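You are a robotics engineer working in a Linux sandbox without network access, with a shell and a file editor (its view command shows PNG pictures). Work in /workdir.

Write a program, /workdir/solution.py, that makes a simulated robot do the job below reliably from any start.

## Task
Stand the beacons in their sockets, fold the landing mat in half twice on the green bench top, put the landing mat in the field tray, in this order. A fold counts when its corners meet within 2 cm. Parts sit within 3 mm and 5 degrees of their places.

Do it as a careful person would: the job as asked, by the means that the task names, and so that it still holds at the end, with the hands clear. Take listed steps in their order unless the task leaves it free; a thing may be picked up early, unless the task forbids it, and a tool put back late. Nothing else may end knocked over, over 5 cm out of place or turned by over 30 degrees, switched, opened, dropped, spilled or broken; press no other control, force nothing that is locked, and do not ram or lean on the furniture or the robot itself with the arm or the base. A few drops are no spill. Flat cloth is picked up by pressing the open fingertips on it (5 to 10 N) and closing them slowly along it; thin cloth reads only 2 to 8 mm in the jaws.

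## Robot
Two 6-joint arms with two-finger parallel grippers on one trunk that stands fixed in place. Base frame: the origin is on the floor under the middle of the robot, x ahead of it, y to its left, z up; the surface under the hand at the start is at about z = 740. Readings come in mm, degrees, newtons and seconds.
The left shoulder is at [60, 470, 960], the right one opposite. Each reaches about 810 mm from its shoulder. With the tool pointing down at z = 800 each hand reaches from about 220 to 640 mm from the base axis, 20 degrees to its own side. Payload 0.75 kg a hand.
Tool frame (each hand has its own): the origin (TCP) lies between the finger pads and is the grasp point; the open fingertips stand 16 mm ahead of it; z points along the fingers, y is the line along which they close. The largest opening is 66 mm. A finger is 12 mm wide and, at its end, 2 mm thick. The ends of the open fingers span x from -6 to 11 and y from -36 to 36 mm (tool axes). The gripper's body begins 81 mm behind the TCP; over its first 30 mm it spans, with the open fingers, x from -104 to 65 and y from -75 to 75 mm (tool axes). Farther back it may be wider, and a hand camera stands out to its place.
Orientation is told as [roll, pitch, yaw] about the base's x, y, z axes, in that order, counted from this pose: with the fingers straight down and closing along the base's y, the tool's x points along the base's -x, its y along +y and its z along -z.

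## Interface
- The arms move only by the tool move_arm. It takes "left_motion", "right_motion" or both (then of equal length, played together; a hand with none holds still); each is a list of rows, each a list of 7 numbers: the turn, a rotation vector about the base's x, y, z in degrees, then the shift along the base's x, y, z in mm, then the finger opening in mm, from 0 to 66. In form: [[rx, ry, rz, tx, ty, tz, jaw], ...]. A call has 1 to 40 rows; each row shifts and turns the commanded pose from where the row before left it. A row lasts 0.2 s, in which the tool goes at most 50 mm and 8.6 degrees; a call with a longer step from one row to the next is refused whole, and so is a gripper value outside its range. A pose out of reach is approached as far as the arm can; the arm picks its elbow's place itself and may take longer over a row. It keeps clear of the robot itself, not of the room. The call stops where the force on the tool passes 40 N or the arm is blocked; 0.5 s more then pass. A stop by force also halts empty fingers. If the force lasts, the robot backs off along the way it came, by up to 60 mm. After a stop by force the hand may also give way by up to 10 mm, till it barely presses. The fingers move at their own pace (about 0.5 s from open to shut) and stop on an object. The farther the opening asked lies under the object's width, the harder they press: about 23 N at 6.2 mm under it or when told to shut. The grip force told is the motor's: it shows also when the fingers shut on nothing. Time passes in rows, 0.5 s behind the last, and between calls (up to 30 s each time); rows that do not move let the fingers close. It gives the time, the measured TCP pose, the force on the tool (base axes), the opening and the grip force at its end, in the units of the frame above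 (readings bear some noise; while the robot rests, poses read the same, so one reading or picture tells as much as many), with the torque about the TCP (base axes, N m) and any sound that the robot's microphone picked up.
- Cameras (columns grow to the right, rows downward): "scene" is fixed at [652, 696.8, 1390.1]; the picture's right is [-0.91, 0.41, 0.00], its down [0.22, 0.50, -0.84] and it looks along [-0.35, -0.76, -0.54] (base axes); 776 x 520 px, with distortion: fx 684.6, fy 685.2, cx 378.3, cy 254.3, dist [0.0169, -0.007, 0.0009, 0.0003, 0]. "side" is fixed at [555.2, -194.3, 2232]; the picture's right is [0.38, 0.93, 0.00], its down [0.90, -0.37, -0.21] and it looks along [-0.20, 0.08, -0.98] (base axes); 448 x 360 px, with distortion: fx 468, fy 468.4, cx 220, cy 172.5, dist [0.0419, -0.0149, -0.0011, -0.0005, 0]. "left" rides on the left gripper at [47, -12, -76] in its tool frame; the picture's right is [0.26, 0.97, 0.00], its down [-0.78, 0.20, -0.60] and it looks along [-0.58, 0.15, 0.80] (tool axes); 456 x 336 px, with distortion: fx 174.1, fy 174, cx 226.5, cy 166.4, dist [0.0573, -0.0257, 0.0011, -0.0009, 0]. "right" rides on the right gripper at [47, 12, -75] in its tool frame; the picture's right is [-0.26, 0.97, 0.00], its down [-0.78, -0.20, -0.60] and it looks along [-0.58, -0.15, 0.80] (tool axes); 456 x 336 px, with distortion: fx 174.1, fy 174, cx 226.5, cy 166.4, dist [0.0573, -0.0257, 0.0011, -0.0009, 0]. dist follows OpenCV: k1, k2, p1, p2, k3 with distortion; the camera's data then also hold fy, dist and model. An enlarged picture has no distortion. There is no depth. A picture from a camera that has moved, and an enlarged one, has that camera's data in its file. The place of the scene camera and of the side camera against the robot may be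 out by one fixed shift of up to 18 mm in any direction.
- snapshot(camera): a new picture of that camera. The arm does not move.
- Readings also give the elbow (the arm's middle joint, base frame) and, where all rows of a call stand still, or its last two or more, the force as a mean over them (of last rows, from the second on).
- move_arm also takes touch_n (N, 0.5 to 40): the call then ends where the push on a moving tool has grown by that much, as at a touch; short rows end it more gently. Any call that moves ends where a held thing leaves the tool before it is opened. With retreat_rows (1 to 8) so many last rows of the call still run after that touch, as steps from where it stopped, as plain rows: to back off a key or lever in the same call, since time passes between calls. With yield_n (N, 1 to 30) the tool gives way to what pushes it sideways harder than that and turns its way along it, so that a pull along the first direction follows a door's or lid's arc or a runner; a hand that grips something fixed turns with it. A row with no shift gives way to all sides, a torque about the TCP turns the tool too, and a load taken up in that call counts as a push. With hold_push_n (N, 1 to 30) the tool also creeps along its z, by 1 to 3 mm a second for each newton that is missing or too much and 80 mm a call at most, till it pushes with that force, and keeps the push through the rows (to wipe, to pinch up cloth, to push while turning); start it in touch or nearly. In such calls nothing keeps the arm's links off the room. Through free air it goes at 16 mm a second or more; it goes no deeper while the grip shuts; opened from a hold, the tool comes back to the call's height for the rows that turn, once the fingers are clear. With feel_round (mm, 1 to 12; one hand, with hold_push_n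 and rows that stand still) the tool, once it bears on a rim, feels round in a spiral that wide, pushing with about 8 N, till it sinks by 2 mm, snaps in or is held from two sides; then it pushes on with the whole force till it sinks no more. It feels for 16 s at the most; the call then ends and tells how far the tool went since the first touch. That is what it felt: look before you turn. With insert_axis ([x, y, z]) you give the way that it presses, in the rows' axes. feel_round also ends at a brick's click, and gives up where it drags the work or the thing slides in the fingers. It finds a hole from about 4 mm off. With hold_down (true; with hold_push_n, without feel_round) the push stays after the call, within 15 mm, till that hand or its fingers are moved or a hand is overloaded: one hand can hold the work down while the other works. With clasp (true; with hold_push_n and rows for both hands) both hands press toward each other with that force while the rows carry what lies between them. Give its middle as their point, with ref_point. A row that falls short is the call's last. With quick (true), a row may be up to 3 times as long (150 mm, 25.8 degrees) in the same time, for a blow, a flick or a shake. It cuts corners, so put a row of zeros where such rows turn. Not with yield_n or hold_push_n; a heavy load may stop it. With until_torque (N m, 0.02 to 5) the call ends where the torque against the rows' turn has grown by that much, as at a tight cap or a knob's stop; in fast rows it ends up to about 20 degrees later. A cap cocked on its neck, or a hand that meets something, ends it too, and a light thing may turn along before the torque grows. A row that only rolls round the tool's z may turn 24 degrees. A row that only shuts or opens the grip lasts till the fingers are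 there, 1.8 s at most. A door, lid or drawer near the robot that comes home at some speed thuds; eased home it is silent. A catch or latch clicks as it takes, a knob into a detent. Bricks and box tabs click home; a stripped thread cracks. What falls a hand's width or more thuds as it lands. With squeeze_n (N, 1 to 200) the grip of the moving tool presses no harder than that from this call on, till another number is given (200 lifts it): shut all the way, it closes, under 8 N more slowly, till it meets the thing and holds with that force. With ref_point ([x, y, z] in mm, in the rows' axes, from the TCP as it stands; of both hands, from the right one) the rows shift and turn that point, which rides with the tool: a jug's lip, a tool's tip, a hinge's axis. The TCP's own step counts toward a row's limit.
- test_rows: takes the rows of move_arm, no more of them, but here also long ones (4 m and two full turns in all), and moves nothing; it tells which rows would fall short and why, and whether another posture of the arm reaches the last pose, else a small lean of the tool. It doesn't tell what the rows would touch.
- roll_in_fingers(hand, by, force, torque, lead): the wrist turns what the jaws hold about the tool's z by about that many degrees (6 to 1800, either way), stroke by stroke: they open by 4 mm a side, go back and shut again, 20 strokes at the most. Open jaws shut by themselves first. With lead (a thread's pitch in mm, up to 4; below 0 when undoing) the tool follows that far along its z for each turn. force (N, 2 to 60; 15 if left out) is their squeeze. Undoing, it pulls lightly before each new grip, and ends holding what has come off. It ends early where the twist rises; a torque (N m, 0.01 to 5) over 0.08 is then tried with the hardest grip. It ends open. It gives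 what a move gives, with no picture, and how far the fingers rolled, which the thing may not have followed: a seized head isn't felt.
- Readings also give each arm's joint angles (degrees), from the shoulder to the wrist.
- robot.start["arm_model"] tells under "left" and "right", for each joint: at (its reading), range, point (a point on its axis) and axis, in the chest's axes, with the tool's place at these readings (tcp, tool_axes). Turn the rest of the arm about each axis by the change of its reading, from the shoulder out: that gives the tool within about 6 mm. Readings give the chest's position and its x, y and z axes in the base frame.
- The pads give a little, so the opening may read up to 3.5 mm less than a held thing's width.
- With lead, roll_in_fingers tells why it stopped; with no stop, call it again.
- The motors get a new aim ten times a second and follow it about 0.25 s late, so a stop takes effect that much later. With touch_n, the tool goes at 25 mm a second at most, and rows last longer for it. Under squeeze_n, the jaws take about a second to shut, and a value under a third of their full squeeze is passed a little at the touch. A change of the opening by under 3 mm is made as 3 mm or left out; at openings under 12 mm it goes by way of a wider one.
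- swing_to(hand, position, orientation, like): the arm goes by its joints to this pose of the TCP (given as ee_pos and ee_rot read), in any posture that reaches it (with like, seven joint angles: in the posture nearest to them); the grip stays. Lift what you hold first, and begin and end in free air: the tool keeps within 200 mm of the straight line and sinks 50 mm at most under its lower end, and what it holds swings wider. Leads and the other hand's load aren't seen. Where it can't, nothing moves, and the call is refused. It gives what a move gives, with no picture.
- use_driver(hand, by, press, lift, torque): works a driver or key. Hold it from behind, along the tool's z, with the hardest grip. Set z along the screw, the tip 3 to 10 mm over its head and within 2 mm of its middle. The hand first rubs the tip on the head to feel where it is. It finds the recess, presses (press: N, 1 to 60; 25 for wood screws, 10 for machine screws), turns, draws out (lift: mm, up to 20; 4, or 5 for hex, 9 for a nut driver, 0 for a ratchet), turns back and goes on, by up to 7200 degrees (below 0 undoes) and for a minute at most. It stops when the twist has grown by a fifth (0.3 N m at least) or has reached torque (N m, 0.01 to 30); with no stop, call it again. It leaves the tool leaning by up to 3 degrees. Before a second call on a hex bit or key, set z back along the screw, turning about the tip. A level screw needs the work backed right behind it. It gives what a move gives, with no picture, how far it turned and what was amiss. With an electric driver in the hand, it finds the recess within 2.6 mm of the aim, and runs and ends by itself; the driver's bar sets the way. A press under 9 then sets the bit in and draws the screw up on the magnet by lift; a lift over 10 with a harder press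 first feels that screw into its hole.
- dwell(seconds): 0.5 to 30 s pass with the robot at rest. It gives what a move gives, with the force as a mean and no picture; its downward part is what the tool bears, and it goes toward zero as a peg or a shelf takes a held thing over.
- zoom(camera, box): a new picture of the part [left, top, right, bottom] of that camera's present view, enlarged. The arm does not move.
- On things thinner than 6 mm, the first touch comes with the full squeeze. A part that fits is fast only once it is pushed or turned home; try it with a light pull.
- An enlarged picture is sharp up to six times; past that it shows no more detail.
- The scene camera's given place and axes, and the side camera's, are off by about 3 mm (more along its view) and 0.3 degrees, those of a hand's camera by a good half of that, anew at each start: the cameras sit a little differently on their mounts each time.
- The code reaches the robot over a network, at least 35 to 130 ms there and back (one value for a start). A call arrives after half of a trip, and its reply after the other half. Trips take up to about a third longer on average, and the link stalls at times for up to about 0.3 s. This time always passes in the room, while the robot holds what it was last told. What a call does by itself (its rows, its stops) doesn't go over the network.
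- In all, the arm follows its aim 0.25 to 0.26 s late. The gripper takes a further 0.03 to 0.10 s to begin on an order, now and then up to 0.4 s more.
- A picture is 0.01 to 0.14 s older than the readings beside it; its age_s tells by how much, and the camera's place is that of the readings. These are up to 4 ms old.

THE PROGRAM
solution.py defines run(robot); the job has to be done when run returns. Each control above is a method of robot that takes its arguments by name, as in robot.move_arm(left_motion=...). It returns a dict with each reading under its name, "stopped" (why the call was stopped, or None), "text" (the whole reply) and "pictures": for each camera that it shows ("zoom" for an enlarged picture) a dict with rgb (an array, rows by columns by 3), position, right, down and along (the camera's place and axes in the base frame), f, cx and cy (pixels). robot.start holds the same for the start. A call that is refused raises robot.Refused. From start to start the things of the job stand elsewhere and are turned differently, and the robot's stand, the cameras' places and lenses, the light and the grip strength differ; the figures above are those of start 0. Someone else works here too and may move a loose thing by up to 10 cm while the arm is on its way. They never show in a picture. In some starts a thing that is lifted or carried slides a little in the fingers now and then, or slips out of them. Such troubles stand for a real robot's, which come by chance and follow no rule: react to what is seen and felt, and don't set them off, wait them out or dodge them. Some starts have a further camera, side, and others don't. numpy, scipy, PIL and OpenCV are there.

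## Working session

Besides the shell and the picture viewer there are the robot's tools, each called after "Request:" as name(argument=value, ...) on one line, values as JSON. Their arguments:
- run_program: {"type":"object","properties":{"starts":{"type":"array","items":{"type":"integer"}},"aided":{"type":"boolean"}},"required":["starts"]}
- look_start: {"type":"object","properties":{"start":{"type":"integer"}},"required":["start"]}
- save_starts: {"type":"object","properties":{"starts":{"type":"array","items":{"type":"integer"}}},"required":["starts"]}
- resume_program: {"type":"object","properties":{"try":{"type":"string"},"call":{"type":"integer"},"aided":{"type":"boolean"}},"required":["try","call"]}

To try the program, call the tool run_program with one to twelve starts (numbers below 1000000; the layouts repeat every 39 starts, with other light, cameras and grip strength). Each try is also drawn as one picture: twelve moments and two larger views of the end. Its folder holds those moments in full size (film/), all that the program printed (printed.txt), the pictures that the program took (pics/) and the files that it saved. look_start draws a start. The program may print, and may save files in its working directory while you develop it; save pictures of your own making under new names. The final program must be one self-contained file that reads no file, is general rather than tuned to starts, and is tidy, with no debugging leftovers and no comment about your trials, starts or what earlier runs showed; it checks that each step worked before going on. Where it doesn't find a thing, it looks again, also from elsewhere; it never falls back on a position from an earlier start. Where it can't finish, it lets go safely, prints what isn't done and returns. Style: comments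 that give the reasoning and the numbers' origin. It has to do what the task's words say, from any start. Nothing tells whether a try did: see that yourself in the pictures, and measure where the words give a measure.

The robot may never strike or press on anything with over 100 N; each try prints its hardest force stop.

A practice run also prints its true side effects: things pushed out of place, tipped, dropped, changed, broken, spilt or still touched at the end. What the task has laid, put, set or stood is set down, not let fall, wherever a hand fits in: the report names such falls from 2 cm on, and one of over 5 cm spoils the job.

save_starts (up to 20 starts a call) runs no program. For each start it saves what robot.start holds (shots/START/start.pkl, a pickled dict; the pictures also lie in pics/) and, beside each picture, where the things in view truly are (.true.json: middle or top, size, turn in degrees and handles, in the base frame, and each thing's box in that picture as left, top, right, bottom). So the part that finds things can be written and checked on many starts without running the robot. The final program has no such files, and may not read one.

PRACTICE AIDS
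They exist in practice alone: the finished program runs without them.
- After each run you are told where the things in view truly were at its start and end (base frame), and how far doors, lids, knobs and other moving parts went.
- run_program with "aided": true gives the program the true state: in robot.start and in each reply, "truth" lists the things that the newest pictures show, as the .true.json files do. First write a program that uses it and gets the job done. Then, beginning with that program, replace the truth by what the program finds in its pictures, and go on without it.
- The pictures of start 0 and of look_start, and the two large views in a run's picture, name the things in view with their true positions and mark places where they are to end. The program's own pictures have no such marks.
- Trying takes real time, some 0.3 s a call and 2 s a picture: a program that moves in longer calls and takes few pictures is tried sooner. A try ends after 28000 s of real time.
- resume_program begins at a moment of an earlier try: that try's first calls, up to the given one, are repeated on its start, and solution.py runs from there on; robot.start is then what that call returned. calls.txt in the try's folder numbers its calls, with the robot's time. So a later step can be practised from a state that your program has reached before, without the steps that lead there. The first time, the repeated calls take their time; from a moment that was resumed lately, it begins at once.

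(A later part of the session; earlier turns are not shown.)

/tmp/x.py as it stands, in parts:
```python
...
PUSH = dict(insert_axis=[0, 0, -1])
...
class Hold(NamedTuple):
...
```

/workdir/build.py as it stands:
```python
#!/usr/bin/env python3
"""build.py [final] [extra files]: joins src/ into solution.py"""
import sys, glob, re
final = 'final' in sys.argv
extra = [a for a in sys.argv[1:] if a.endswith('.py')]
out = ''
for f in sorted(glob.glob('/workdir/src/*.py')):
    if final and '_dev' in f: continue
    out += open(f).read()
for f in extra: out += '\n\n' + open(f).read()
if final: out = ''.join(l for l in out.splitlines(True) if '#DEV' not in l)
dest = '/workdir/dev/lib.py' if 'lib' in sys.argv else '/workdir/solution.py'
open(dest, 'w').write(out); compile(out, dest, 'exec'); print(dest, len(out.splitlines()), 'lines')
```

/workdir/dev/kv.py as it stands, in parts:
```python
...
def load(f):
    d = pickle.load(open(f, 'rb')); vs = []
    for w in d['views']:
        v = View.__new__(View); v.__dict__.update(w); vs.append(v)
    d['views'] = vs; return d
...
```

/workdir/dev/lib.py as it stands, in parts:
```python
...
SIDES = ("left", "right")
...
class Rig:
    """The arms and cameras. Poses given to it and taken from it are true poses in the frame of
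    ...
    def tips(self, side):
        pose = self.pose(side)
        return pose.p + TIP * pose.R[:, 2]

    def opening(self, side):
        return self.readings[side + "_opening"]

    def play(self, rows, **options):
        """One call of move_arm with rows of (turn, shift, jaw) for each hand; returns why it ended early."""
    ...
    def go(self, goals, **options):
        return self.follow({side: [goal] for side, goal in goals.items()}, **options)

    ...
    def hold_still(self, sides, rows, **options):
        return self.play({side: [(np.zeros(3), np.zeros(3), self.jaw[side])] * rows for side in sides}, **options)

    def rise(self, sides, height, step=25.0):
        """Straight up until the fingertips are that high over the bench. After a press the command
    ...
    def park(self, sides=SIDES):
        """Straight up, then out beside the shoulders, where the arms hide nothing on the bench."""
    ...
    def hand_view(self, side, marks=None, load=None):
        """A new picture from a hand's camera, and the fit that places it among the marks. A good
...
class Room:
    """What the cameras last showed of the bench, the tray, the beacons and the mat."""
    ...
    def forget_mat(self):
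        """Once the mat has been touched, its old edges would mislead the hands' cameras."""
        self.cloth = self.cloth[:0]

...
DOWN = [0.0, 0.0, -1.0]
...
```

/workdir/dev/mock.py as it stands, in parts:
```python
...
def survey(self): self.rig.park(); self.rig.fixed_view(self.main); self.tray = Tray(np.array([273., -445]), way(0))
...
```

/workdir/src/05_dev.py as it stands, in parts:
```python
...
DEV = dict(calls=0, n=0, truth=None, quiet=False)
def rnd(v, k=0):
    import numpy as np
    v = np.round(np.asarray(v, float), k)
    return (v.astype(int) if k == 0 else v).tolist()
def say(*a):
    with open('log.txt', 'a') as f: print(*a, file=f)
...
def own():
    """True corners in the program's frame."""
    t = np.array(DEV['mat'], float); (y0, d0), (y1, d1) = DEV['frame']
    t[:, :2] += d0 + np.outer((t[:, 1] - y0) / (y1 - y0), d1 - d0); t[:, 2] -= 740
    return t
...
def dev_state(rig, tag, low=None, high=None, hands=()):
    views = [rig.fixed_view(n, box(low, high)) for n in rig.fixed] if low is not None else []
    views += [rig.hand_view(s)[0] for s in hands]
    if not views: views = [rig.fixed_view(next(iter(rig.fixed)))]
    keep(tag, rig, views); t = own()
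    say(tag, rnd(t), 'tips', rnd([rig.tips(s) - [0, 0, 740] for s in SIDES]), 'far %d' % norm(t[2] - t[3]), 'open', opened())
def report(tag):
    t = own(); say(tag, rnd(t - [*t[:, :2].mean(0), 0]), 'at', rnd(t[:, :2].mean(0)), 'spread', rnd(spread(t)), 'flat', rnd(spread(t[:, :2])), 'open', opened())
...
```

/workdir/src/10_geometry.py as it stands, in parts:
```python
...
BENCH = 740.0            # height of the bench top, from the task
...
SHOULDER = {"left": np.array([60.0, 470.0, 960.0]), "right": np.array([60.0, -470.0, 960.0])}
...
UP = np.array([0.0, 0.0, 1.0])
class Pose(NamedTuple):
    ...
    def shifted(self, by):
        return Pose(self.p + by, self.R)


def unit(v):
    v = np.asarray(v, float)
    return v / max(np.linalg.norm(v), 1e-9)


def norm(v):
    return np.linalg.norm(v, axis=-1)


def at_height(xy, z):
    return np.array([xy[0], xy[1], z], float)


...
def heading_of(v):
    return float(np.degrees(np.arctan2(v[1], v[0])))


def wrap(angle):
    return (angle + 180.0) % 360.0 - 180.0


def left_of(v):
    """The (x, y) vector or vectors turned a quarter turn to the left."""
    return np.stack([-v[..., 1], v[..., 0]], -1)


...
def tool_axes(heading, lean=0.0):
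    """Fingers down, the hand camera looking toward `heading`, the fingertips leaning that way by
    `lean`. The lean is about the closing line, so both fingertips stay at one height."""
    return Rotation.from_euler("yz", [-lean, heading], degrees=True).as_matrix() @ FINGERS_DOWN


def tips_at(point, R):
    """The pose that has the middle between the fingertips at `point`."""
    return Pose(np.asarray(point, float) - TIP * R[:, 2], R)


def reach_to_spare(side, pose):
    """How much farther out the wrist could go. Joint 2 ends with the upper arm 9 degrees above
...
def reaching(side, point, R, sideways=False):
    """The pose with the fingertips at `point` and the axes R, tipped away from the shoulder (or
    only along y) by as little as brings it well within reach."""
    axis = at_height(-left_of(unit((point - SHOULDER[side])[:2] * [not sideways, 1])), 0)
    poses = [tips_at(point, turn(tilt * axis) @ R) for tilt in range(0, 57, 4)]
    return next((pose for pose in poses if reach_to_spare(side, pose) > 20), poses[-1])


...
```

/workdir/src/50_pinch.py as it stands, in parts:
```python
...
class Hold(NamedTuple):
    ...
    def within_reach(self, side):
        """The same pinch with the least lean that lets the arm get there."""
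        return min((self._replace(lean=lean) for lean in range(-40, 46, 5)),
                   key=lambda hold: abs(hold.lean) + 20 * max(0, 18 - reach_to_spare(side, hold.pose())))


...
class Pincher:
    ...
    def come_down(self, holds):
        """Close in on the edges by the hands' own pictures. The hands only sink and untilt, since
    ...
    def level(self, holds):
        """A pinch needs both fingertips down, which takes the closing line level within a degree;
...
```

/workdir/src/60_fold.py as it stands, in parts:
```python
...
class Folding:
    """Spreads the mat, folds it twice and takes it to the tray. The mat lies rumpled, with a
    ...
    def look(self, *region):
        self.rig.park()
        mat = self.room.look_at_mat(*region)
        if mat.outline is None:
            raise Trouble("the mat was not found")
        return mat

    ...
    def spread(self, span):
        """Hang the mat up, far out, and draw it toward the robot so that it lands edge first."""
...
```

```bash
cd /workdir && cat src/30_rig.py src/25_mat.py src/35_room.py | grep -v "^$"
```

```text
# ---------------------------------------------------------------- the robot
SIDES = ("left", "right")
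LOST = "the held thing left the tool"      # two reasons for which the robot ends a call
SHORT = "out of reach"
class Trouble(Exception):
    """A step did not work; the text says which."""
class Rig:
    """The arms and cameras. Poses given to it and taken from it are true poses in the frame of
    the main fixed camera; it keeps, for each hand, how far the readings lie from those."""
    def __init__(self, robot):
        self.robot = robot
        self.readings = robot.start
        pictures = robot.start["pictures"]
        if "scene" not in pictures: pictures = {n: robot.snapshot(camera=n)["pictures"][n] for n in ("side", "scene")}  #DEV
        if "clock" not in robot.start: self.readings = robot.dwell(seconds=0.5)  #DEV
        self.fixed = {name: View(pictures[name]) for name in ("side", "scene") if name in pictures}
        self.fixed_fits = {}
        self.jaw = dict.fromkeys(SIDES, WIDE)
        self.error = {side: Pose(np.zeros(3), np.eye(3)) for side in SIDES}
        self.located = dict.fromkeys(SIDES, False)
    def read_pose(self, side):
        R = Rotation.from_euler("xyz", self.readings[side + "_ee_rot"], degrees=True).as_matrix() @ FINGERS_DOWN
        return Pose(np.array(self.readings[side + "_ee_pos"], float), R)
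    def pose(self, side):
        read, error = self.read_pose(side), self.error[side]
        return Pose(read.p + error.p, error.R @ read.R)
    def tips(self, side):
        pose = self.pose(side)
        return pose.p + TIP * pose.R[:, 2]
    def opening(self, side):
        return self.readings[side + "_opening"]
    def play(self, rows, **options):
        """One call of move_arm with rows of (turn, shift, jaw) for each hand; returns why it ended early."""
        motions = {side + "_motion": [[*map(float, w), *map(float, d), float(jaw)] for w, d, jaw in some]
                   for side, some in rows.items()}
        self.readings = self.robot.move_arm(**motions, **options)
        for side, some in rows.items():
            self.jaw[side] = some[-1][2]
        log_move(self, rows, options)  #DEV
        return self.readings["stopped"] or next((why for why in (LOST, SHORT) if why in self.readings["text"]), None)
    def follow(self, paths, step=40.0, jaws=None, **options):
        """Move the hands together through lists of poses, `step` mm a row at the most. Rows are
        reckoned from the measured pose, so the joints' lag does not pile up. A pose out of reach
        ends the robot's call; the path then goes on with the next one."""
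        last = {side: self.pose(side) for side in paths}
        rows, legs_done = {side: [] for side in paths}, []
        jaws = {**self.jaw, **(jaws or {})}
        for number, goals in enumerate(zip(*paths.values()), 1):
            legs = {side: (turn_vector(goal.R @ last[side].R.T), goal.p - last[side].p)
                    for side, goal in zip(paths, goals)}
            count = int(max(max(norm(w) / 8.0, norm(d) / step) for w, d in legs.values())) + 1
            for side, (w, d) in legs.items():
                rows[side] += [(w / count, d / count, jaws[side])] * count
            legs_done += [number] * count
            last = dict(zip(paths, goals))
        for first in range(0, len(legs_done), 40):
            why = self.play({side: some[first:first + 40] for side, some in rows.items()}, **options)
            if why == SHORT:
                row = re.search(r"row (\d+)", self.readings["text"])
                done = legs_done[min(first + (int(row.group(1)) if row else 40), len(legs_done)) - 1]
                return self.follow({side: path[done:] for side, path in paths.items()}, step, jaws, **options)
            if why:
                return why
        return None
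    def go(self, goals, **options):
        return self.follow({side: [goal] for side, goal in goals.items()}, **options)
    def settle(self, goals, within=1.5, degrees=0.5, tries=3):
        """Joint friction leaves the tool short of its aim; repeating the rest closes in on it."""
        for _ in range(tries):
            off = {side: goal for side, goal in goals.items()
                   if norm(goal.p - self.pose(side).p) > within
                   or norm(turn_vector(goal.R @ self.pose(side).R.T)) > degrees}
            if not off or self.go(off):
                break
    def set_jaws(self, jaws, **options):
        return self.play({side: [(np.zeros(3), np.zeros(3), jaw)] for side, jaw in jaws.items()}, **options)
    def hold_still(self, sides, rows, **options):
        return self.play({side: [(np.zeros(3), np.zeros(3), self.jaw[side])] * rows for side in sides}, **options)
    def rise(self, sides, height, step=25.0):
        """Straight up until the fingertips are that high over the bench. After a press the command
        lies up to 30 mm under the tool, and a call ends when something comes off the fingers, so
        one move may not get there."""
        goals = {side: self.pose(side).shifted((BENCH + height - self.tips(side)[2]) * UP) for side in sides}
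        for _ in range(4):
            low = {side: goal for side, goal in goals.items() if self.pose(side).p[2] < goal.p[2] - 3 - height / 8}
            if not low:
                break
            self.go(low, step=step)
    def lift(self, sides, by, step=25.0):
        self.rise(sides, min(self.tips(side)[2] for side in sides) - BENCH + by, step)
    def park(self, sides=SIDES):
        """Straight up, then out beside the shoulders, where the arms hide nothing on the bench."""
        for _ in range(3):
            paths = {}
            for side in sides:
                now, out = self.pose(side), np.sign(SHOULDER[side][1])
                goal = Pose(np.array([235.0, 625.0 * out, 1050.0]), tool_axes(0))
                if norm(goal.p - now.p) > 40:
                    up = now.shifted(UP * max(0.0, 900.0 - now.p[2]))
                    via = Pose(np.array([340.0, 420.0 * out, 1030.0]), goal.R) if now.p[1] * out < 420 else goal
                    paths[side] = [up, via, goal]
            if paths:
                self.follow(paths, step=48.0)
    def balls(self, sides=SIDES):
        return np.vstack([arm_balls(side, self.pose(side)) for side in sides])
    def fixed_view(self, name, around=None):
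        """A new picture from a fixed camera, enlarged on the points `around` if given."""
        if around is None:
            reply = self.robot.snapshot(camera=name)
            view = View(reply["pictures"][name], name)
        else:
            whole = self.fixed[name]
            uv = np.clip(whole.project(around), 0, whole.size)
            half = np.clip((np.ptp(uv, axis=0) / whole.size).max(), 1 / 6, 1) * whole.size / 2
            middle = np.clip((uv.min(0) + uv.max(0)) / 2, half, whole.size - half)
            reply = self.robot.zoom(camera=name, box=[int(x) for x in (*(middle - half), *(middle + half))])
            view = View(reply["pictures"]["zoom"], name)
        log_truth(reply)  #DEV
        if name in self.fixed_fits:
            fit = self.fixed_fits[name]
            view.correct(turn(fit.turn), fit.shift, view.eye)
        view.blind = arm_shadow(view, self.balls())
        return view
    def hand_view(self, side, marks=None, load=None):
        """A new picture from a hand's camera, and the fit that places it among the marks. A good
        fit renews the hand's error: readings are off by up to 6 degrees and, with the fixed
        camera's own shift, 20 mm; from pose to pose that changes by about 1.5 degrees and 4 mm."""
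        reply = self.robot.snapshot(camera=side)
        view = View(reply["pictures"][side], side)
        log_truth(reply)  #DEV
        read, error = self.read_pose(side), self.error[side]
        shadow = finger_shadow(view, read, self.opening(side))
        view.correct(error.R, error.p, read.p)
        view.blind = shadow | arm_shadow(view, self.balls([s for s in SIDES if s != side]))
        if marks is None:
            return view, None
        if load is not None:
            view.blind |= shadow_of(view, load)
        pivot, doubt = read.p + error.p, (1.5, 4.0) if self.located[side] else (4.0, 10.0)
        fit = locate(view, marks, pivot, doubt)
        if fit.met.sum() < 0.6 * fit.in_sight.sum():     # perhaps caught on the wrong edges
            others = [locate(view, marks, pivot, doubt, first=first) for first in doubt[0] * np.r_[np.eye(3), -np.eye(3)]]
            fit = max([fit] + others, key=lambda f: f.met.sum())
        good = fit.met.sum() >= max(20, 0.3 * fit.in_sight.sum())
        if good:
            view.correct(turn(fit.turn), fit.shift, pivot)
            self.error[side] = Pose(error.p + fit.shift, turn(fit.turn) @ error.R)
            self.located[side] = True
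        log_fit(self, side + ('' if good else '_BAD'), view, marks, fit)  #DEV
        return view, fit if good else None
# ---------------------------------------------------------------- the mat in a plan
MAT = 360.0      # the mat's side and the width of its dark hem, measured in enlarged pictures
HEM = 8.0
class Corner(NamedTuple):
    """A corner of the mat's outline: its tip and the directions of its two edges. Seen from the
    tip, `port` is the edge on the left."""
    tip: np.ndarray
    port: np.ndarray
    starboard: np.ndarray
    @property
    def inward(self):
        return unit(self.port + self.starboard)
class Mat:
    """The mat's outline in a plan: the largest orange patch with its print and its hem."""
    def __init__(self, plan):
        self.plan = plan
        self.outline = None
        count, labels, stats, _ = cv2.connectedComponentsWithStats(
            morph(morph(plan.masks[ORANGE], cv2.MORPH_OPEN, 1), cv2.MORPH_CLOSE, 12).astype(np.uint8))
        if count < 2 or stats[1:, cv2.CC_STAT_AREA].max() < 4000:
            return
        cloth = labels == 1 + stats[1:, cv2.CC_STAT_AREA].argmax()
        # At a square corner the hem reaches 1.4 times its width beyond the orange.
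        hem = morph(cloth, cv2.MORPH_DILATE, int(1.5 * HEM) + 2) & ~plan.masks[GREEN] & ~plan.masks[AMBER] & plan.known
        rim = max(cv2.findContours(morph(cloth | hem, cv2.MORPH_OPEN, 1).astype(np.uint8), cv2.RETR_EXTERNAL,
                                   cv2.CHAIN_APPROX_NONE)[0], key=cv2.contourArea)
        if cv2.contourArea(rim, True) < 0:
            rim = rim[::-1]
        self.mask = cv2.fillPoly(np.zeros(cloth.shape, np.uint8), [rim], 1) > 0
        self.outline = rim[:, 0] + plan.low     # counterclockwise
        self.area = float(self.mask.sum())
        self.middle = np.argwhere(self.mask).mean(0)[::-1] + plan.low
        self.whole = not (morph(self.mask, cv2.MORPH_DILATE, 4) & ~plan.known).any()
    def corners(self):
        """The four corners of the largest quadrilateral in the outline, counterclockwise."""
        hull = np.sort(cv2.convexHull(self.outline.astype(np.float32), returnPoints=False)[:, 0])
        points = self.outline[hull]
        best, picked = -1.0, None
        for i in range(len(points)):
            for j in range(i + 2, len(points)):
                height = (points - points[i]) @ left_of(points[j] - points[i])
                if np.ptp(height) > best:
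                    best, picked = np.ptp(height), (i, j, height.argmin(), height.argmax())
        return [self.corner_at(hull[k]) for k in sorted(picked)]
    def corner_at(self, index):
        n = len(self.outline)
        tip = self.outline[index]
        edges = []
        for sense in (-1, 1):
            run = self.outline[(index + sense * np.arange(1, 70)) % n]
            run = run[(norm(run - tip) > 6) & (norm(run - tip) < 50)]
            edges.append(unit(run.mean(0) - tip) if len(run) else unit(self.middle - tip))
        return Corner(tip.astype(float), *edges)
# ---------------------------------------------------------------- what lies where
def box(low, high, z=BENCH):
    return np.array([(x, y, z) for x in (low[0], high[0]) for y in (low[1], high[1])], float)
class Room:
    """What the cameras last showed of the bench, the tray, the beacons and the mat."""
    def __init__(self, rig):
        self.rig = rig
        self.main = next(iter(rig.fixed))
        self.bench = self.cloth = np.zeros((0, 7))
        self.tray, self.beacons = None, []
    @property
    def marks(self):
        return np.vstack([self.bench, self.cloth] + ([self.tray.marks()] if self.tray else []))
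    def forget_mat(self):
        """Once the mat has been touched, its old edges would mislead the hands' cameras."""
        self.cloth = self.cloth[:0]
    def survey(self):
        rig = self.rig
        rig.park()
        whole = rig.fixed_view(self.main)
        self.bench = bench_marks(whole)
        self.cloth = edge_marks(whole, ORANGE, 9.0)
        for name in rig.fixed:
            if name != self.main:
                other = rig.fixed_view(name)
                rig.fixed_fits[name] = locate(other, self.marks, other.eye, (0.5, 15.0), (20, 12, 8, 5, 4))
                other.correct(turn(rig.fixed_fits[name].turn), rig.fixed_fits[name].shift, other.eye)  #DEV
                log_fit(rig, name, other, self.marks, rig.fixed_fits[name])  #DEV
        self.look_at_tray()
    def views_of(self, low, high, marks):
        """Pictures of a part of the bench, one after another for as long as more are asked for:
        from the fixed cameras, then from the right hand held high over it."""
        for name in self.rig.fixed:
            yield self.rig.fixed_view(name, box(low, high))
        for y in (-480.0, -250.0):
            self.rig.go({"right": Pose(np.array([340.0, y, 1040.0]), tool_axes(0, -15))}, step=48.0)
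            yield self.rig.hand_view("right", marks)[0]
    def look_at_tray(self):
        low, high = (150, -800), (600, -150)
        for view in self.views_of(low, high, np.vstack([self.bench, self.cloth])):
            tray = find_tray(view, low, high)
            if tray and view.name in self.rig.fixed:
                view = self.rig.fixed_view(view.name, box(tray.middle - 200, tray.middle + 160))
            tray = tray and fit_tray(view, tray)
            if tray:
                self.tray = tray
                say('tray', view.name, rnd(tray.origin, 1), rnd(heading_of(tray.ahead), 1))  #DEV
                return
        raise Trouble("the field tray was not found")
    def look_at_beacons(self):
        self.beacons = []
        for view in self.views_of((170, -800), (800, 100), self.marks):
            for foot in find_domes(view):
                if all(norm(foot - other) > 30 for other in self.beacons):
                    fitted = fit_dome(view, foot + 4 * UP * self.tray.covers(foot), 0.5)
                    self.beacons.append(foot if fitted is None else fitted)
            if len(self.beacons) >= 3:
                break
        say('beacons', rnd(self.beacons))  #DEV
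    def free_spot(self, near):
        """The place on bare bench, 55 mm from everything, that is nearest to `near`."""
        low, high = near - 200, near + 200
        plan = Plan([self.rig.fixed_view(name, box(low, high)) for name in self.rig.fixed], low, high)
        spots = np.argwhere(morph(plan.masks[GREEN] | ~plan.known, cv2.MORPH_ERODE, 55))[:, ::-1] + plan.low
        spots = spots[(spots[:, 0] > 280) & ~self.tray.covers(spots, 55)]
        return at_height(spots[norm(spots - near).argmin()] if len(spots) else near, BENCH)
    def look_at_mat(self, low=(150, -250), high=(800, 600)):
        views = [self.rig.fixed_view(name, box(low, high)) for name in self.rig.fixed]
        self.cloth = edge_marks(views[0], ORANGE, 9.0)
        mat = Mat(Plan(views, low, high))
        if mat.outline is not None: save_plan('mat', mat.plan, [mat.outline], [c.tip for c in mat.corners()]); say('mat', rnd([c.tip for c in mat.corners()]), 'area %.2f' % (mat.area / MAT**2), mat.whole)  #DEV
        return mat
```

```bash
cd /workdir
for s in 1 19 16 3 6 11; do echo == $s; grep -n -B3 -A1 "^F2 \[" runs/024_start$s/log.txt | cut -c1-90 | head -3; grep "^frame" runs/024_start$s/log.txt; done; sed -n 195,215p runs/024_start1/calls.txt | cut -c1-100; grep -v "^$" src/10_geometry.py | sed -n 1,200p
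```

```text
== 1
300- 199 t=199 l [239.0,613.2,1080.1] [-2.5,-0.9,1.6] F[-2,-1,-5] o19.8 g0 | r [242.0,-618
301-  TRUE mat [[481, 33, 742], [456, 13, 740], [470, 24, 740], [453, 36, 741]] top 769.0 
302-mat [[497, -124], [475, 31], [319, 11], [342, -119]] area 0.19 True
frame [-3, -4] [-1, -5]
== 19
492-mat [[485, -127], [498, 30], [339, 38], [344, -90]] area 0.18 True
493-  TRUE mat [[500, 26, 740], [448, 0, 740], [457, 19, 740], [473, 31, 740]] top 777.0 o
494-  TRUE mat [[500, 26, 740], [448, 0, 740], [457, 19, 740], [472, 31, 740]] top 777.0 o
frame [-3, 4] [-5, 7]
== 16
314- 209 t=203 l [236.3,616.2,1078.0] [-0.5,-1.3,3.7] F[-3,-3,-6] o19.8 g0 | r [239.9,-617
315-  TRUE mat [[487, 37, 742], [453, 18, 741], [469, 6, 758], [453, 25, 742]] top 774.0 o
316-mat [[499, -121], [482, 28], [331, 6], [343, -127]] area 0.18 True
frame [-5, -7] [-2, -3]
== 3
313-  TRUE mat [[509, -60, 743], [454, -95, 751], [466, -94, 740], [466, -84, 740]] top 77
314-mat [[505, -68], [476, 52], [331, 33], [319, -86]] area 0.19 True
315-  TRUE mat [[509, -60, 743], [454, -95, 751], [465, -94, 740], [466, -84, 740]] top 77
frame [-2, -7] [-4, -3]
== 6
320- 218 t=220 l [239.7,615.5,1068.5] [-3.6,-0.2,0.1] F[-2,0,-5] o20.2 g0 | r [238.7,-617.
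321-  TRUE mat [[439, -93, 741], [432, -114, 755], [431, -112, 740], [417, -106, 740]] top
322-mat [[428, -118], [456, 37], [303, 41], [290, -95]] area 0.18 True
frame [-10, 0] [-7, 1]
== 11
309- 200 t=189 l [236.9,615.7,1075.8] [-6.3,-1.2,2.2] F[-4,-4,-6] o19.9 g0 | r [237.5,-614
310-  TRUE mat [[488, -76, 752], [452, -117, 751], [483, -118, 740], [464, -95, 740]] top 
311-mat [[483, -115], [479, 44], [354, 40], [355, -104]] area 0.18 True
frame [-1, 0] [5, -1]
195 191.1 s snapshot
196 192.0 s move_arm
197 193.4 s move_arm
198 194.3 s move_arm
199 198.7 s move_arm
200 198.7 s zoom
201 198.7 s zoom
202 198.9 s zoom
203 198.9 s zoom
204 199.0 s zoom
205 199.4 s zoom
206 202.6 s move_arm
207 202.6 s snapshot
208 203.5 s move_arm
209 203.6 s snapshot
210 204.5 s move_arm
211 205.2 s move_arm
212 206.0 s move_arm
213 206.7 s move_arm
214 209.9 s move_arm
215 211.0 s move_arm
import copy
import itertools
import re
from functools import cached_property
from typing import NamedTuple
import cv2
import numpy as np
from scipy.spatial.transform import Rotation
# Lengths are in mm, angles in degrees, forces in N; places are in the base frame.
BENCH = 740.0            # height of the bench top, from the task
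TIP = 16.0               # the fingertips stand this far ahead of the TCP
WIDE = 66.0              # largest opening
UPPER_ARM, FOREARM, WRIST = 305.8, 300.0, 199.7   # link lengths, from the arm model
SHOULDER = {"left": np.array([60.0, 470.0, 960.0]), "right": np.array([60.0, -470.0, 960.0])}
STAND_FRONT, STAND_TOP = 173.0, 846.0             # the robot's own stand, triangulated in pictures
FINGERS_DOWN = np.diag([-1.0, 1.0, -1.0])         # tool axes at roll = pitch = yaw = 0
UP = np.array([0.0, 0.0, 1.0])
class Pose(NamedTuple):
    """Place of a TCP and the tool's axes (as columns)."""
    p: np.ndarray
    R: np.ndarray
    def shifted(self, by):
        return Pose(self.p + by, self.R)
def unit(v):
    v = np.asarray(v, float)
    return v / max(np.linalg.norm(v), 1e-9)
def norm(v):
    return np.linalg.norm(v, axis=-1)
def at_height(xy, z):
    return np.array([xy[0], xy[1], z], float)
def way(angle):
    """Level unit vector (x, y) of a heading."""
    return np.array([np.cos(np.radians(angle)), np.sin(np.radians(angle))])
def heading_of(v):
    return float(np.degrees(np.arctan2(v[1], v[0])))
def wrap(angle):
    return (angle + 180.0) % 360.0 - 180.0
def left_of(v):
    """The (x, y) vector or vectors turned a quarter turn to the left."""
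    return np.stack([-v[..., 1], v[..., 0]], -1)
def turn(vector):
    return Rotation.from_rotvec(vector, degrees=True).as_matrix()
def turn_vector(R):
    return Rotation.from_matrix(R).as_rotvec(degrees=True)
def tool_axes(heading, lean=0.0):
    """Fingers down, the hand camera looking toward `heading`, the fingertips leaning that way by
    `lean`. The lean is about the closing line, so both fingertips stay at one height."""
    return Rotation.from_euler("yz", [-lean, heading], degrees=True).as_matrix() @ FINGERS_DOWN
def tips_at(point, R):
    """The pose that has the middle between the fingertips at `point`."""
    return Pose(np.asarray(point, float) - TIP * R[:, 2], R)
def reach_to_spare(side, pose):
    """How much farther out the wrist could go. Joint 2 ends with the upper arm 9 degrees above
    level, which shortens the reach for wrists below that line."""
    d = pose.p - WRIST * pose.R[:, 2] - SHOULDER[side]
    out = np.hypot(d[0], d[1])
    if d[2] > out * np.tan(np.radians(9.0)):
        return UPPER_ARM + FOREARM - np.hypot(out, d[2])
    elbow = UPPER_ARM * way(9.0)
    if out < elbow[0]:
        return FOREARM
    return FOREARM - np.hypot(out - elbow[0], d[2] - elbow[1])
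def reaching(side, point, R, sideways=False):
    """The pose with the fingertips at `point` and the axes R, tipped away from the shoulder (or
    only along y) by as little as brings it well within reach."""
    axis = at_height(-left_of(unit((point - SHOULDER[side])[:2] * [not sideways, 1])), 0)
    poses = [tips_at(point, turn(tilt * axis) @ R) for tilt in range(0, 57, 4)]
    return next((pose for pose in poses if reach_to_spare(side, pose) > 20), poses[-1])
# The hand's bulk as boxes in tool axes: finger rail, hand camera, the housing opposite it, wrist.
HAND_BOXES = np.array([[(-35, -76, -125), (30, 76, -81)], [(30, -32, -100), (66, 32, -60)],
                       [(-104, -28, -150), (-35, 28, -81)], [(-40, -45, -230), (40, 45, -125)]], float)
HAND = np.array([corner for low, high in HAND_BOXES for corner in itertools.product(*zip(low, high))])
def stand_clearance(pose):
    corners = pose.p + HAND @ pose.R.T
    return np.maximum(corners[:, 0] - STAND_FRONT, corners[:, 2] - STAND_TOP).min()
def gap_between(a, b):
    """The gap between two hands that stand in a row along their x axes, whatever their offset sideways."""
    def one_way(a, b):
        corners = ((a.p + HAND @ a.R.T - b.p) @ b.R)[:, None, ::2]
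        return norm(corners - np.clip(corners, HAND_BOXES[:, 0, ::2], HAND_BOXES[:, 1, ::2])).min()
    return min(one_way(a, b), one_way(b, a))
def elbow_of(side, pose):
    """The elbow's place (elbow up) for a pose."""
    d = pose.p - WRIST * pose.R[:, 2] - SHOULDER[side]
    out, far = np.hypot(d[0], d[1]), min(norm(d), UPPER_ARM + FOREARM - 1)
    rise = np.arctan2(d[2], out) + np.arccos((UPPER_ARM**2 + far**2 - FOREARM**2) / (2 * UPPER_ARM * far))
    return SHOULDER[side] + UPPER_ARM * at_height(np.cos(rise) * d[:2] / out, np.sin(rise))
def arm_balls(side, pose):
    """Balls (x, y, z, radius) that cover an arm, to tell what it hides from a camera."""
    wrist, elbow = pose.p - WRIST * pose.R[:, 2], elbow_of(side, pose)
    balls = [(*(a + (b - a) * t), 55.0)
             for a, b in ((SHOULDER[side] - 110 * UP, SHOULDER[side]), (SHOULDER[side], elbow), (elbow, wrist))
             for t in np.linspace(0, 1, 8)]
    hand = [(0, 0, -170, 55), (0, 0, -120, 55), (0, 50, -100, 50), (0, -50, -100, 50), (-75, 0, -120, 55),
            (45, 0, -85, 32), (0, 35, -50, 42), (0, -35, -50, 42), (0, 25, -5, 30), (0, -25, -5, 30)]
    return np.array(balls + [(*(pose.p + pose.R @ ball[:3]), ball[3]) for ball in hand])
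def hidden(eye, points, balls):
    """Which points an eye cannot see for the balls or for the robot's stand."""
    d = points - eye
    far = norm(d)
    d = d / far[:, None]
    out = np.zeros(len(points), bool)
    for *middle, radius in balls:
        to = np.array(middle) - eye
        along = d @ to
        out |= (along > 0) & (along < far + radius) & (to @ to - along**2 < radius**2)
    if eye[2] > STAND_TOP:
        crossing = eye[0] + d[:, 0] * (STAND_TOP - eye[2]) / np.minimum(d[:, 2], -1e-6)
        out |= crossing < STAND_FRONT + 4
    return out
```

```bash
cd /workdir && cat > dev/tidy0.py <<'E'
def resume_frame(room):
    top = np.array([m for m in DEV['truth'] if m['name'] == 'field tray' and 'top' in m][0]['top'][:2]); d0 = room.tray.middle - top
    DEV['frame'] = (-500, d0), (200, d0); say('frame', rnd(d0))
def state(f, tag, side=None):
    c = own()[:, :2].mean(0); dev_state(f.rig, tag, c - 70, c + 70, hands=[side] if side else ())
def brief(f, tag, side):
    f.rig.hand_view(side); say('  ' + tag, rnd(own()), 'tips', rnd(f.rig.tips(side) - [0, 0, 740]), 'spread', rnd(spread(own())))
def push(f, P, Q, force=4, jaws=0):
    rig = f.rig; side = min(SIDES, key=lambda s: norm(P - SHOULDER[s][:2]))
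    pose = tips_at(at_height(P, BENCH), reaching(side, at_height(max(P, Q, key=lambda p: norm(p - SHOULDER[side][:2])), BENCH), tool_axes(heading_of(P - SHOULDER[side][:2]))).R)
    rig.go({side: pose.shifted(80 * UP)}, step=48.0, jaws={side: jaws}); rig.hand_view(side, f.room.marks)
    for h in (45, 28, 18): rig.go({side: pose.shifted(h * UP)})
    rig.hold_still([side], 12, hold_push_n=force, insert_axis=DOWN); brief(f, 'DOWN', side)
    for _ in range(3):
        rest = at_height(Q - rig.tips(side)[:2], 0)
        if rest[:2] @ unit(Q - P) < 2: break
        rig.go({side: rig.pose(side).shifted(rest)}, step=6.0, hold_push_n=force, insert_axis=DOWN)
    brief(f, 'DRAGGED', side); rig.rise([side], 70, 20.0); f.room.forget_mat(); return side
def squeeze(f, P, Q, W=44.0):
    rig = f.rig; u = unit(Q - P); d = min(norm(Q - P), W - 10); options = []
    for side in SIDES:
        for s in (1, -1):
            h = Hold(P + 0 * u + W / 2 * u, s * left_of(u), u, 0.0, jaws=W, on_edge=False).within_reach(side)
            turn_ = abs(wrap(heading_of(h.along) - heading_of(P - SHOULDER[side][:2])))
            options.append((abs(h.lean) + turn_ / 5 + 20 * max(0, 18 - reach_to_spare(side, h.pose())) + 100 * (turn_ > 110), side, h))
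    _, side, h = min(options, key=lambda o: o[0])
    f.pincher.come_down({side: h}); f.pincher.level({side: h}); brief(f, 'DOWN', side)
    rig.play({side: [(np.zeros(3), np.zeros(3), j) for j in list(np.arange(W - 4, W - d, -4)) + [W - d] * 3]}, hold_push_n=PUSH, insert_axis=DOWN)
    brief(f, 'SQUEEZED %.0f' % rig.opening(side), side); rig.rise([side], 70, 20.0); f.room.forget_mat(); return side
def tidy(f, kinds):
    for kind in kinds:
        f.rig.park(); packet = f.look((220, -280), (580, 180)); state(f, 'T'); t = own()[:, :2]; report('TIDY')
        if spread(t) < 11: break
        out = np.sign(t.mean(0) - packet.middle); T = out * (out * t).min(0); k = norm(t - T).argmax(); u = unit(T - t[k])
        P = t[k] - 3 * out + 1 * u; Q = T - 3 * out + 5 * u * 0
        say('ACT', kind, 'corner', k, 'from', rnd(P), 'to', rnd(Q))
        push(f, P, Q) if kind == 'push' else squeeze(f, P, Q)
    f.rig.park(); f.look((220, -280), (580, 180)); state(f, 'T'); report('TIDIED')
E
cat > dev/e18.py <<'E'
def run(robot):
    DEV['quiet'] = True
    rig = Rig(robot); room = Room(rig); room.survey(); resume_frame(room)
    f = Folding(rig, room); tidy(f, ['push'] * 4)
E
python3 - <<'E'
import json,glob
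t=json.load(open(sorted(glob.glob('/workdir/shots/1/**/*.true.json',recursive=True))[0])); t=t['things'] if isinstance(t,dict) else t
for m in t:
    if 'tray' in m['name']: print({k:v for k,v in m.items()})
E
cat dev/tidy0.py dev/e18.py > /tmp/x.py && ./build.py /tmp/x.py; for s in 19 16 3 6 11; do grep -B12 "^F2 \[" runs/024_start$s/log.txt | grep -E "^ [0-9]+ t=" | tail -1 | cut -c1-20; done; cat dev/mock.py | head -50
```

```text
{'name': 'field tray', 'top': [426.0, -445.0, 744.0], 'size': [240.0, 240.0], 'yaw': -90.0}
{'name': 'field tray', 'centre': [399.0, -445.0, 754.0], 'size': [252.0, 306.0, 28.0], 'yaw': -90.0, 'tilt': 0, 'foot_top_z': [740.0, 768.0], 'box': [-44, -15, 24, 125]}
/workdir/solution.py 1664 lines
 308 t=315 l [233.1,
 209 t=203 l [236.3,
 203 t=204 l [238.5,
 218 t=220 l [239.7,
 200 t=189 l [236.9,
"""Dry run of the cloth code on an ideal robot with drawn pictures: catches typos only."""
import sys, os, pickle, numpy as np
os.makedirs('/tmp/mock', exist_ok=True); os.chdir('/tmp/mock'); os.system('rm -f *')
exec(open('/workdir/solution.py').read())
st = pickle.load(open('/workdir/shots/1/start.pkl', 'rb'))
SH = dict(flat=[(301, 219), (331, -110), (660, -80), (630, 250)], strip=[(315, 110), (315, -230), (480, -230), (480, 110)], packet=[(320, 55), (320, -110), (480, -110), (480, 55)])
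class Fake:
    class Refused(Exception): pass
    def __init__(s):
        s.start = dict(st); s.r = {k: v for k, v in st.items() if k != 'pictures'}; s.shape = 'flat'; s.start['truth'] = s.truth(); s.tq = 0
        s.cam = {}
        for h in SIDES:
            p, R = s.pose(h); c = st['pictures'][h]
            s.cam[h] = R.T @ (np.array(c['position']) - p), np.array([c[k] for k in ('right', 'down', 'along')]) @ R
    def truth(s): return [dict(name='landing mat', own_corners=[[*p, 740] for p in (SH[s.shape] if s.shape != 'packet' else [(480, 55)] * 4)], top_z=750, lies_open=.5)]
    def pose(s, h): return np.array(s.r[h + '_ee_pos'], float), Rotation.from_euler('xyz', s.r[h + '_ee_rot'], degrees=True).as_matrix() @ FINGERS_DOWN
    def move_arm(s, left_motion=None, right_motion=None, **o):
        assert left_motion is None or right_motion is None or len(left_motion) == len(right_motion)
        for h, rows in zip(SIDES, (left_motion, right_motion)):
            if rows is None: continue
            assert 1 <= len(rows) <= 40; p, R = s.pose(h)
            for r in rows:
                assert norm(r[:3]) <= 8.6 and norm(r[3:6]) <= 50 and 0 <= r[6] <= 66, r
                p = p + r[3:6]; R = turn(r[:3]) @ R
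            if 'hold_push_n' in o: p[2] = 740 - 16 * R[2, 2]
            w = np.array(rows[0][:3]); s.r[h + '_torque'] = list(-0.4 * unit(w) * (R[:, 2] @ np.cross(unit(w), UP) < 0))
            s.r[h + '_ee_pos'] = list(p); s.r[h + '_ee_rot'] = list(Rotation.from_matrix(R @ FINGERS_DOWN).as_euler('xyz', degrees=True))
            s.r[h + '_opening'] = max(rows[-1][6], 1.7); s.r[h + '_finger_force'] = 16; n = len(rows)
        s.r['clock'] += 0.2 * n + 0.5
        if left_motion and right_motion and s.r['left_opening'] < 2:
            if s.shape == 'flat' and s.r['left_ee_pos'][2] > 1000: s.shape = 'strip'
            if s.shape == 'strip' and abs(s.r['left_ee_pos'][1] - s.r['right_ee_pos'][1]) < 50 and s.r['left_ee_pos'][2] > 880: s.shape = 'packet'
        if s.shape == 'drag' and s.r['left_opening'] > 5: s.shape = 'packet'
        return dict(s.r, stopped=None, text='')
    def dwell(s, seconds): return dict(s.r, stopped=None, text='')
    def draw(s, c):
        v = View(c); w, h = v.size; u, t = np.meshgrid(np.arange(w * 1.), np.arange(h * 1.)); P = v.on_plane(np.c_[u.ravel(), t.ravel()])[:, :2]
        q = np.array(SH[s.shape], float); d = np.min([(P - a) @ left_of(unit(b - a)) for a, b in zip(q, np.roll(q, -1, 0))], 0)
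        im = np.where((d > 8)[:, None], [230, 105, 50], np.where((d > 0)[:, None], [60, 60, 62], [90, 125, 108]))
        return dict(c, rgb=im.reshape(h, w, 3).astype(np.uint8))
    def snapshot(s, camera):
        c = dict(st['pictures'][camera])
        if camera in SIDES:
            p, R = s.pose(camera); c['position'] = p + R @ s.cam[camera][0]; c['right'], c['down'], c['along'] = s.cam[camera][1] @ R.T
        return dict(pictures={camera: s.draw(c)}, truth=s.truth())
    def zoom(s, camera, box):
        c = dict(st['pictures'][camera]); k = c['rgb'].shape[1] / (box[2] - box[0]); c.update(f=c['f'] * k, fy=c['f'] * k, cx=(c['cx'] - box[0]) * k, cy=(c['cy'] - box[1]) * k, dist=[0] * 5)
        return dict(pictures={'zoom': s.draw(c)}, truth=s.truth())
def survey(self): self.rig.park(); self.rig.fixed_view(self.main); self.tray = Tray(np.array([273., -445]), way(0))
Room.survey = survey; Room.look_at_tray = lambda self: None; Beacons.run = lambda self: None; Beacons.check = lambda self: None
```

Request:
resume_program(try="024_start1", call=199, aided=true)

```text
start 1: the program ran to its end; ended at 274 s after 78 calls; force stops 0; side effects: none; picture: runs/025_start1/film.png
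truly, at the start (base frame, mm): landing beacon middle [468.0, -121.0, 769.0], turned 71.0 degrees; landing beacon middle [392.0, -150.0, 769.0], turned -169.0 degrees; landing beacon middle [476.0, -273.0, 769.0], turned -33.0 degrees; landing mat middle [494.0, 86.0, 746.0], its own corners [[301.0, 219.0, 740.0], [343.0, -115.0, 753.0], [621.0, 99.0, 741.0], [659.0, 259.0, 740.0]], 81% lying open; green bench top top [548.0, -120.0, 740.0], turned -90.0 degrees; field tray top [426.0, -445.0, 744.0], turned -90.0 degrees; field tray middle [399.0, -445.0, 754.0], turned -90.0 degrees
truly, at the end (base frame, mm): landing beacon middle [274.0, -373.0, 773.0], turned 72.0 degrees; landing beacon middle [274.0, -446.0, 773.0], turned -168.0 degrees; landing beacon middle [274.0, -518.0, 773.0], turned -32.0 degrees; landing mat middle [389.0, -84.0, 751.0], its own corners [[385.0, 14.0, 740.0], [386.0, -14.0, 740.0], [377.0, -16.0, 740.0], [361.0, 6.0, 744.0]], 19% lying open; green bench top top [548.0, -120.0, 740.0], turned -90.0 degrees; field tray top [426.0, -445.0, 744.0], turned -90.0 degrees; field tray middle [399.0, -445.0, 754.0], turned -90.0 degrees
```

```bash
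cd /workdir && d=$(ls -d runs/025*) && echo $d && grep -E "TIDY|TIDIED|ACT|DOWN|DRAGGED|SQUEEZED|frame" $d/log.txt | sed 's/, /,/g' | cut -c1-200
```

```text
runs/025_start1
frame [-3,-4]
TIDY [[16,6,2],[-9,-14,0],[5,-2,0],[-12,10,1]] at [462,23] spread 32 flat 32 open 0.2
ACT push corner 0 from [474,26] to [447,6]
  DOWN [[478,27,0],[453,9,0],[467,20,0],[450,33,0]] tips [476,26,6] spread 31
  DRAGGED [[450,10,0],[439,2,0],[439,2,0],[434,21,0]] tips [447,7,6] spread 20
TIDY [[16,4,0],[-3,-8,0],[0,-6,1],[-13,10,0]] at [441,16] spread 30 flat 30 open 0.2
ACT push corner 0 from [453,17] to [425,4]
  DOWN [[459,18,0],[438,7,0],[441,10,1],[428,27,0]] tips [455,15,6] spread 32
  DRAGGED [[429,9,0],[416,-4,0],[414,0,2],[407,18,0]] tips [425,5,5] spread 24
TIDY [[19,10,0],[1,-9,0],[-6,-12,3],[-14,10,3]] at [416,12] spread 33 flat 33 open 0.2
ACT push corner 0 from [431,19] to [399,-3]
  DOWN [[436,21,0],[417,3,0],[413,1,0],[402,22,1]] tips [433,18,5] spread 34
  DRAGGED [[402,-2,0],[393,-17,0],[389,-15,1],[370,1,5]] tips [397,-3,5] spread 33
TIDY [[14,15,0],[3,-14,0],[-4,-13,0],[-14,13,5]] at [391,3] spread 33 flat 33 open 0.19
ACT push corner 0 from [402,14] to [375,-15]
  DOWN [[407,17,0],[395,-12,0],[390,-11,0],[379,14,4]] tips [402,13,5] spread 33
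  DRAGGED [[379,-10,0],[379,-30,0],[374,-26,0],[351,-14,4]] tips [375,-15,5] spread 32
TIDIED [[8,16,0],[9,-12,0],[0,-14,0],[-16,8,4]] at [374,-6] spread 32 flat 32 open 0.19
```

```bash
cd /workdir && sed -i "s/\['push'\] \* 4/['squeeze'] * 4/" dev/e18.py && cat dev/tidy0.py dev/e18.py > /tmp/x.py && ./build.py /tmp/x.py
```

```text
/workdir/solution.py 1664 lines
```

Request:
resume_program(try="024_start1", call=199, aided=true)

```text
start 1: the program ran to its end; ended at 305 s after 106 calls; force stops 0; side effects: none; picture: runs/026_start1/film.png
truly, at the start (base frame, mm): landing beacon middle [468.0, -121.0, 769.0], turned 71.0 degrees; landing beacon middle [392.0, -150.0, 769.0], turned -169.0 degrees; landing beacon middle [476.0, -273.0, 769.0], turned -33.0 degrees; landing mat middle [494.0, 86.0, 746.0], its own corners [[301.0, 219.0, 740.0], [343.0, -115.0, 753.0], [621.0, 99.0, 741.0], [659.0, 259.0, 740.0]], 81% lying open; green bench top top [548.0, -120.0, 740.0], turned -90.0 degrees; field tray top [426.0, -445.0, 744.0], turned -90.0 degrees; field tray middle [399.0, -445.0, 754.0], turned -90.0 degrees
truly, at the end (base frame, mm): landing beacon middle [274.0, -373.0, 773.0], turned 72.0 degrees; landing beacon middle [274.0, -446.0, 773.0], turned -168.0 degrees; landing beacon middle [274.0, -518.0, 773.0], turned -32.0 degrees; landing mat middle [420.0, -15.0, 746.0], its own corners [[445.0, 59.0, 741.0], [443.0, 50.0, 740.0], [438.0, 32.0, 744.0], [442.0, 40.0, 742.0]], 18% lying open; green bench top top [548.0, -120.0, 740.0], turned -90.0 degrees; field tray top [426.0, -445.0, 744.0], turned -90.0 degrees; field tray middle [399.0, -445.0, 754.0], turned -90.0 degrees
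```

```bash
cd /workdir && d=$(ls -d runs/026*) && echo $d && grep -E "TIDY|TIDIED|ACT|DOWN|DRAGGED|SQUEEZED|frame" $d/log.txt | sed 's/, /,/g' | cut -c1-200; python3 dev/kv.py 5 360 p0 $d/k*_T.pkl
```

```text
runs/026_start1
frame [-3,-4]
TIDY [[16,6,2],[-9,-14,0],[5,-2,0],[-12,10,1]] at [462,23] spread 32 flat 32 open 0.2
ACT squeeze corner 0 from [474,26] to [447,6]
  DOWN [[486,25,1],[454,8,0],[469,20,1],[451,32,1]] tips [460,10,0] spread 36
  SQUEEZED 10 [[459,22,1],[456,10,0],[455,8,1],[458,24,3]] tips [457,7,0] spread 16
TIDY [[5,6,1],[-1,-7,0],[-2,-7,1],[-2,8,3]] at [455,25] spread 15 flat 15 open 0.2
ACT squeeze corner 3 from [450,29] to [450,15]
  DOWN [[464,27,0],[457,14,0],[456,14,1],[459,23,3]] tips [453,2,0] spread 15
  SQUEEZED 30 [[465,32,1],[457,10,0],[455,10,1],[457,18,2]] tips [453,2,0] spread 24
TIDY [[8,14,0],[-3,-5,0],[-4,-6,1],[-1,-2,1]] at [452,28] spread 23 flat 23 open 0.19
ACT squeeze corner 0 from [456,37] to [445,18]
  DOWN [[463,39,0],[450,22,1],[449,21,1],[452,26,0]] tips [446,16,0] spread 23
  SQUEEZED 21 [[447,26,1],[447,16,0],[447,12,1],[448,12,1]] tips [445,11,0] spread 14
TIDY [[3,12,3],[0,-1,0],[-4,-6,2],[0,-6,3]] at [445,35] spread 19 flat 19 open 0.18
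ACT squeeze corner 0 from [445,43] to [439,26]
  DOWN [[451,44,3],[448,32,0],[443,28,1],[447,28,5]] tips [440,19,0] spread 18
  SQUEEZED 25 [[440,31,1],[445,36,0],[442,18,2],[443,18,2]] tips [439,17,0] spread 18
TIDIED [[3,14,1],[1,5,0],[-4,-13,4],[0,-5,2]] at [439,42] spread 28 flat 28 open 0.18
```

View /workdir/view/a.png

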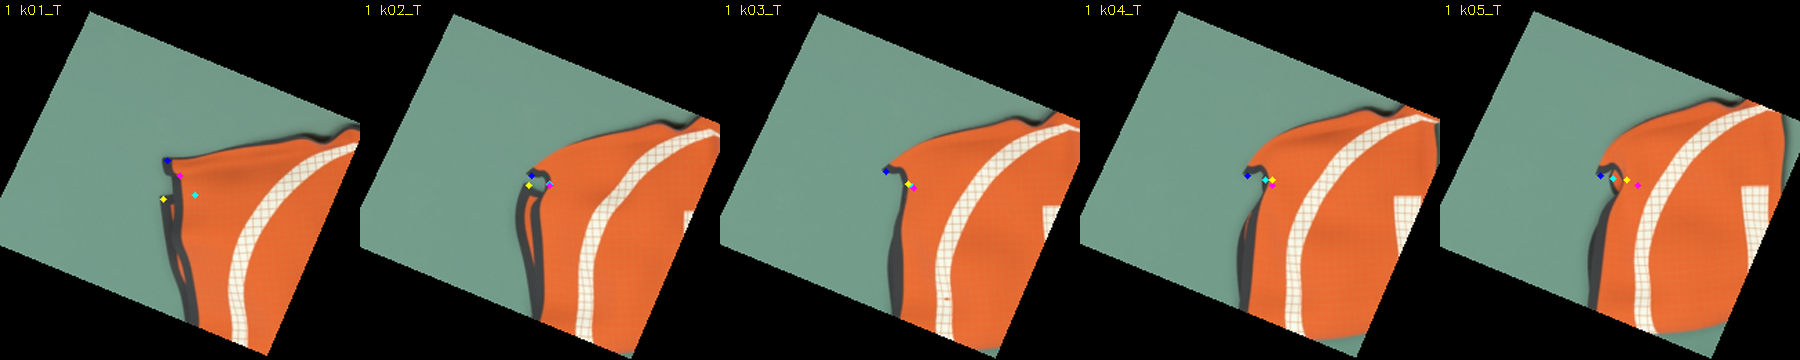

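```bash
cd /workdir && ls -l --time-style=full-iso runs/026_start1/k*.pkl runs/026_start1/d001* runs/025_start1/k*.pkl runs/025_start1/d001* | awk '{print $7, $9}' | cut -c1-80; ls -l --time-style=full-iso solution.py | awk '{print $7}'
```

```text
01:26:54.956289277 runs/025_start1/d001_fit_scene.png
01:27:01.098948790 runs/025_start1/k01_T.pkl
01:29:00.226699191 runs/025_start1/k02_T.pkl
01:31:13.259778837 runs/025_start1/k03_T.pkl
01:33:35.506083051 runs/025_start1/k04_T.pkl
01:35:50.938724192 runs/025_start1/k05_T.pkl
01:37:20.664262546 runs/026_start1/d001_fit_scene.png
01:37:28.131938682 runs/026_start1/k01_T.pkl
01:41:31.168101432 runs/026_start1/k02_T.pkl
01:44:48.539069051 runs/026_start1/k03_T.pkl
01:48:16.500629798 runs/026_start1/k04_T.pkl
01:51:11.871854759 runs/026_start1/k05_T.pkl
01:36:26.884302877
```

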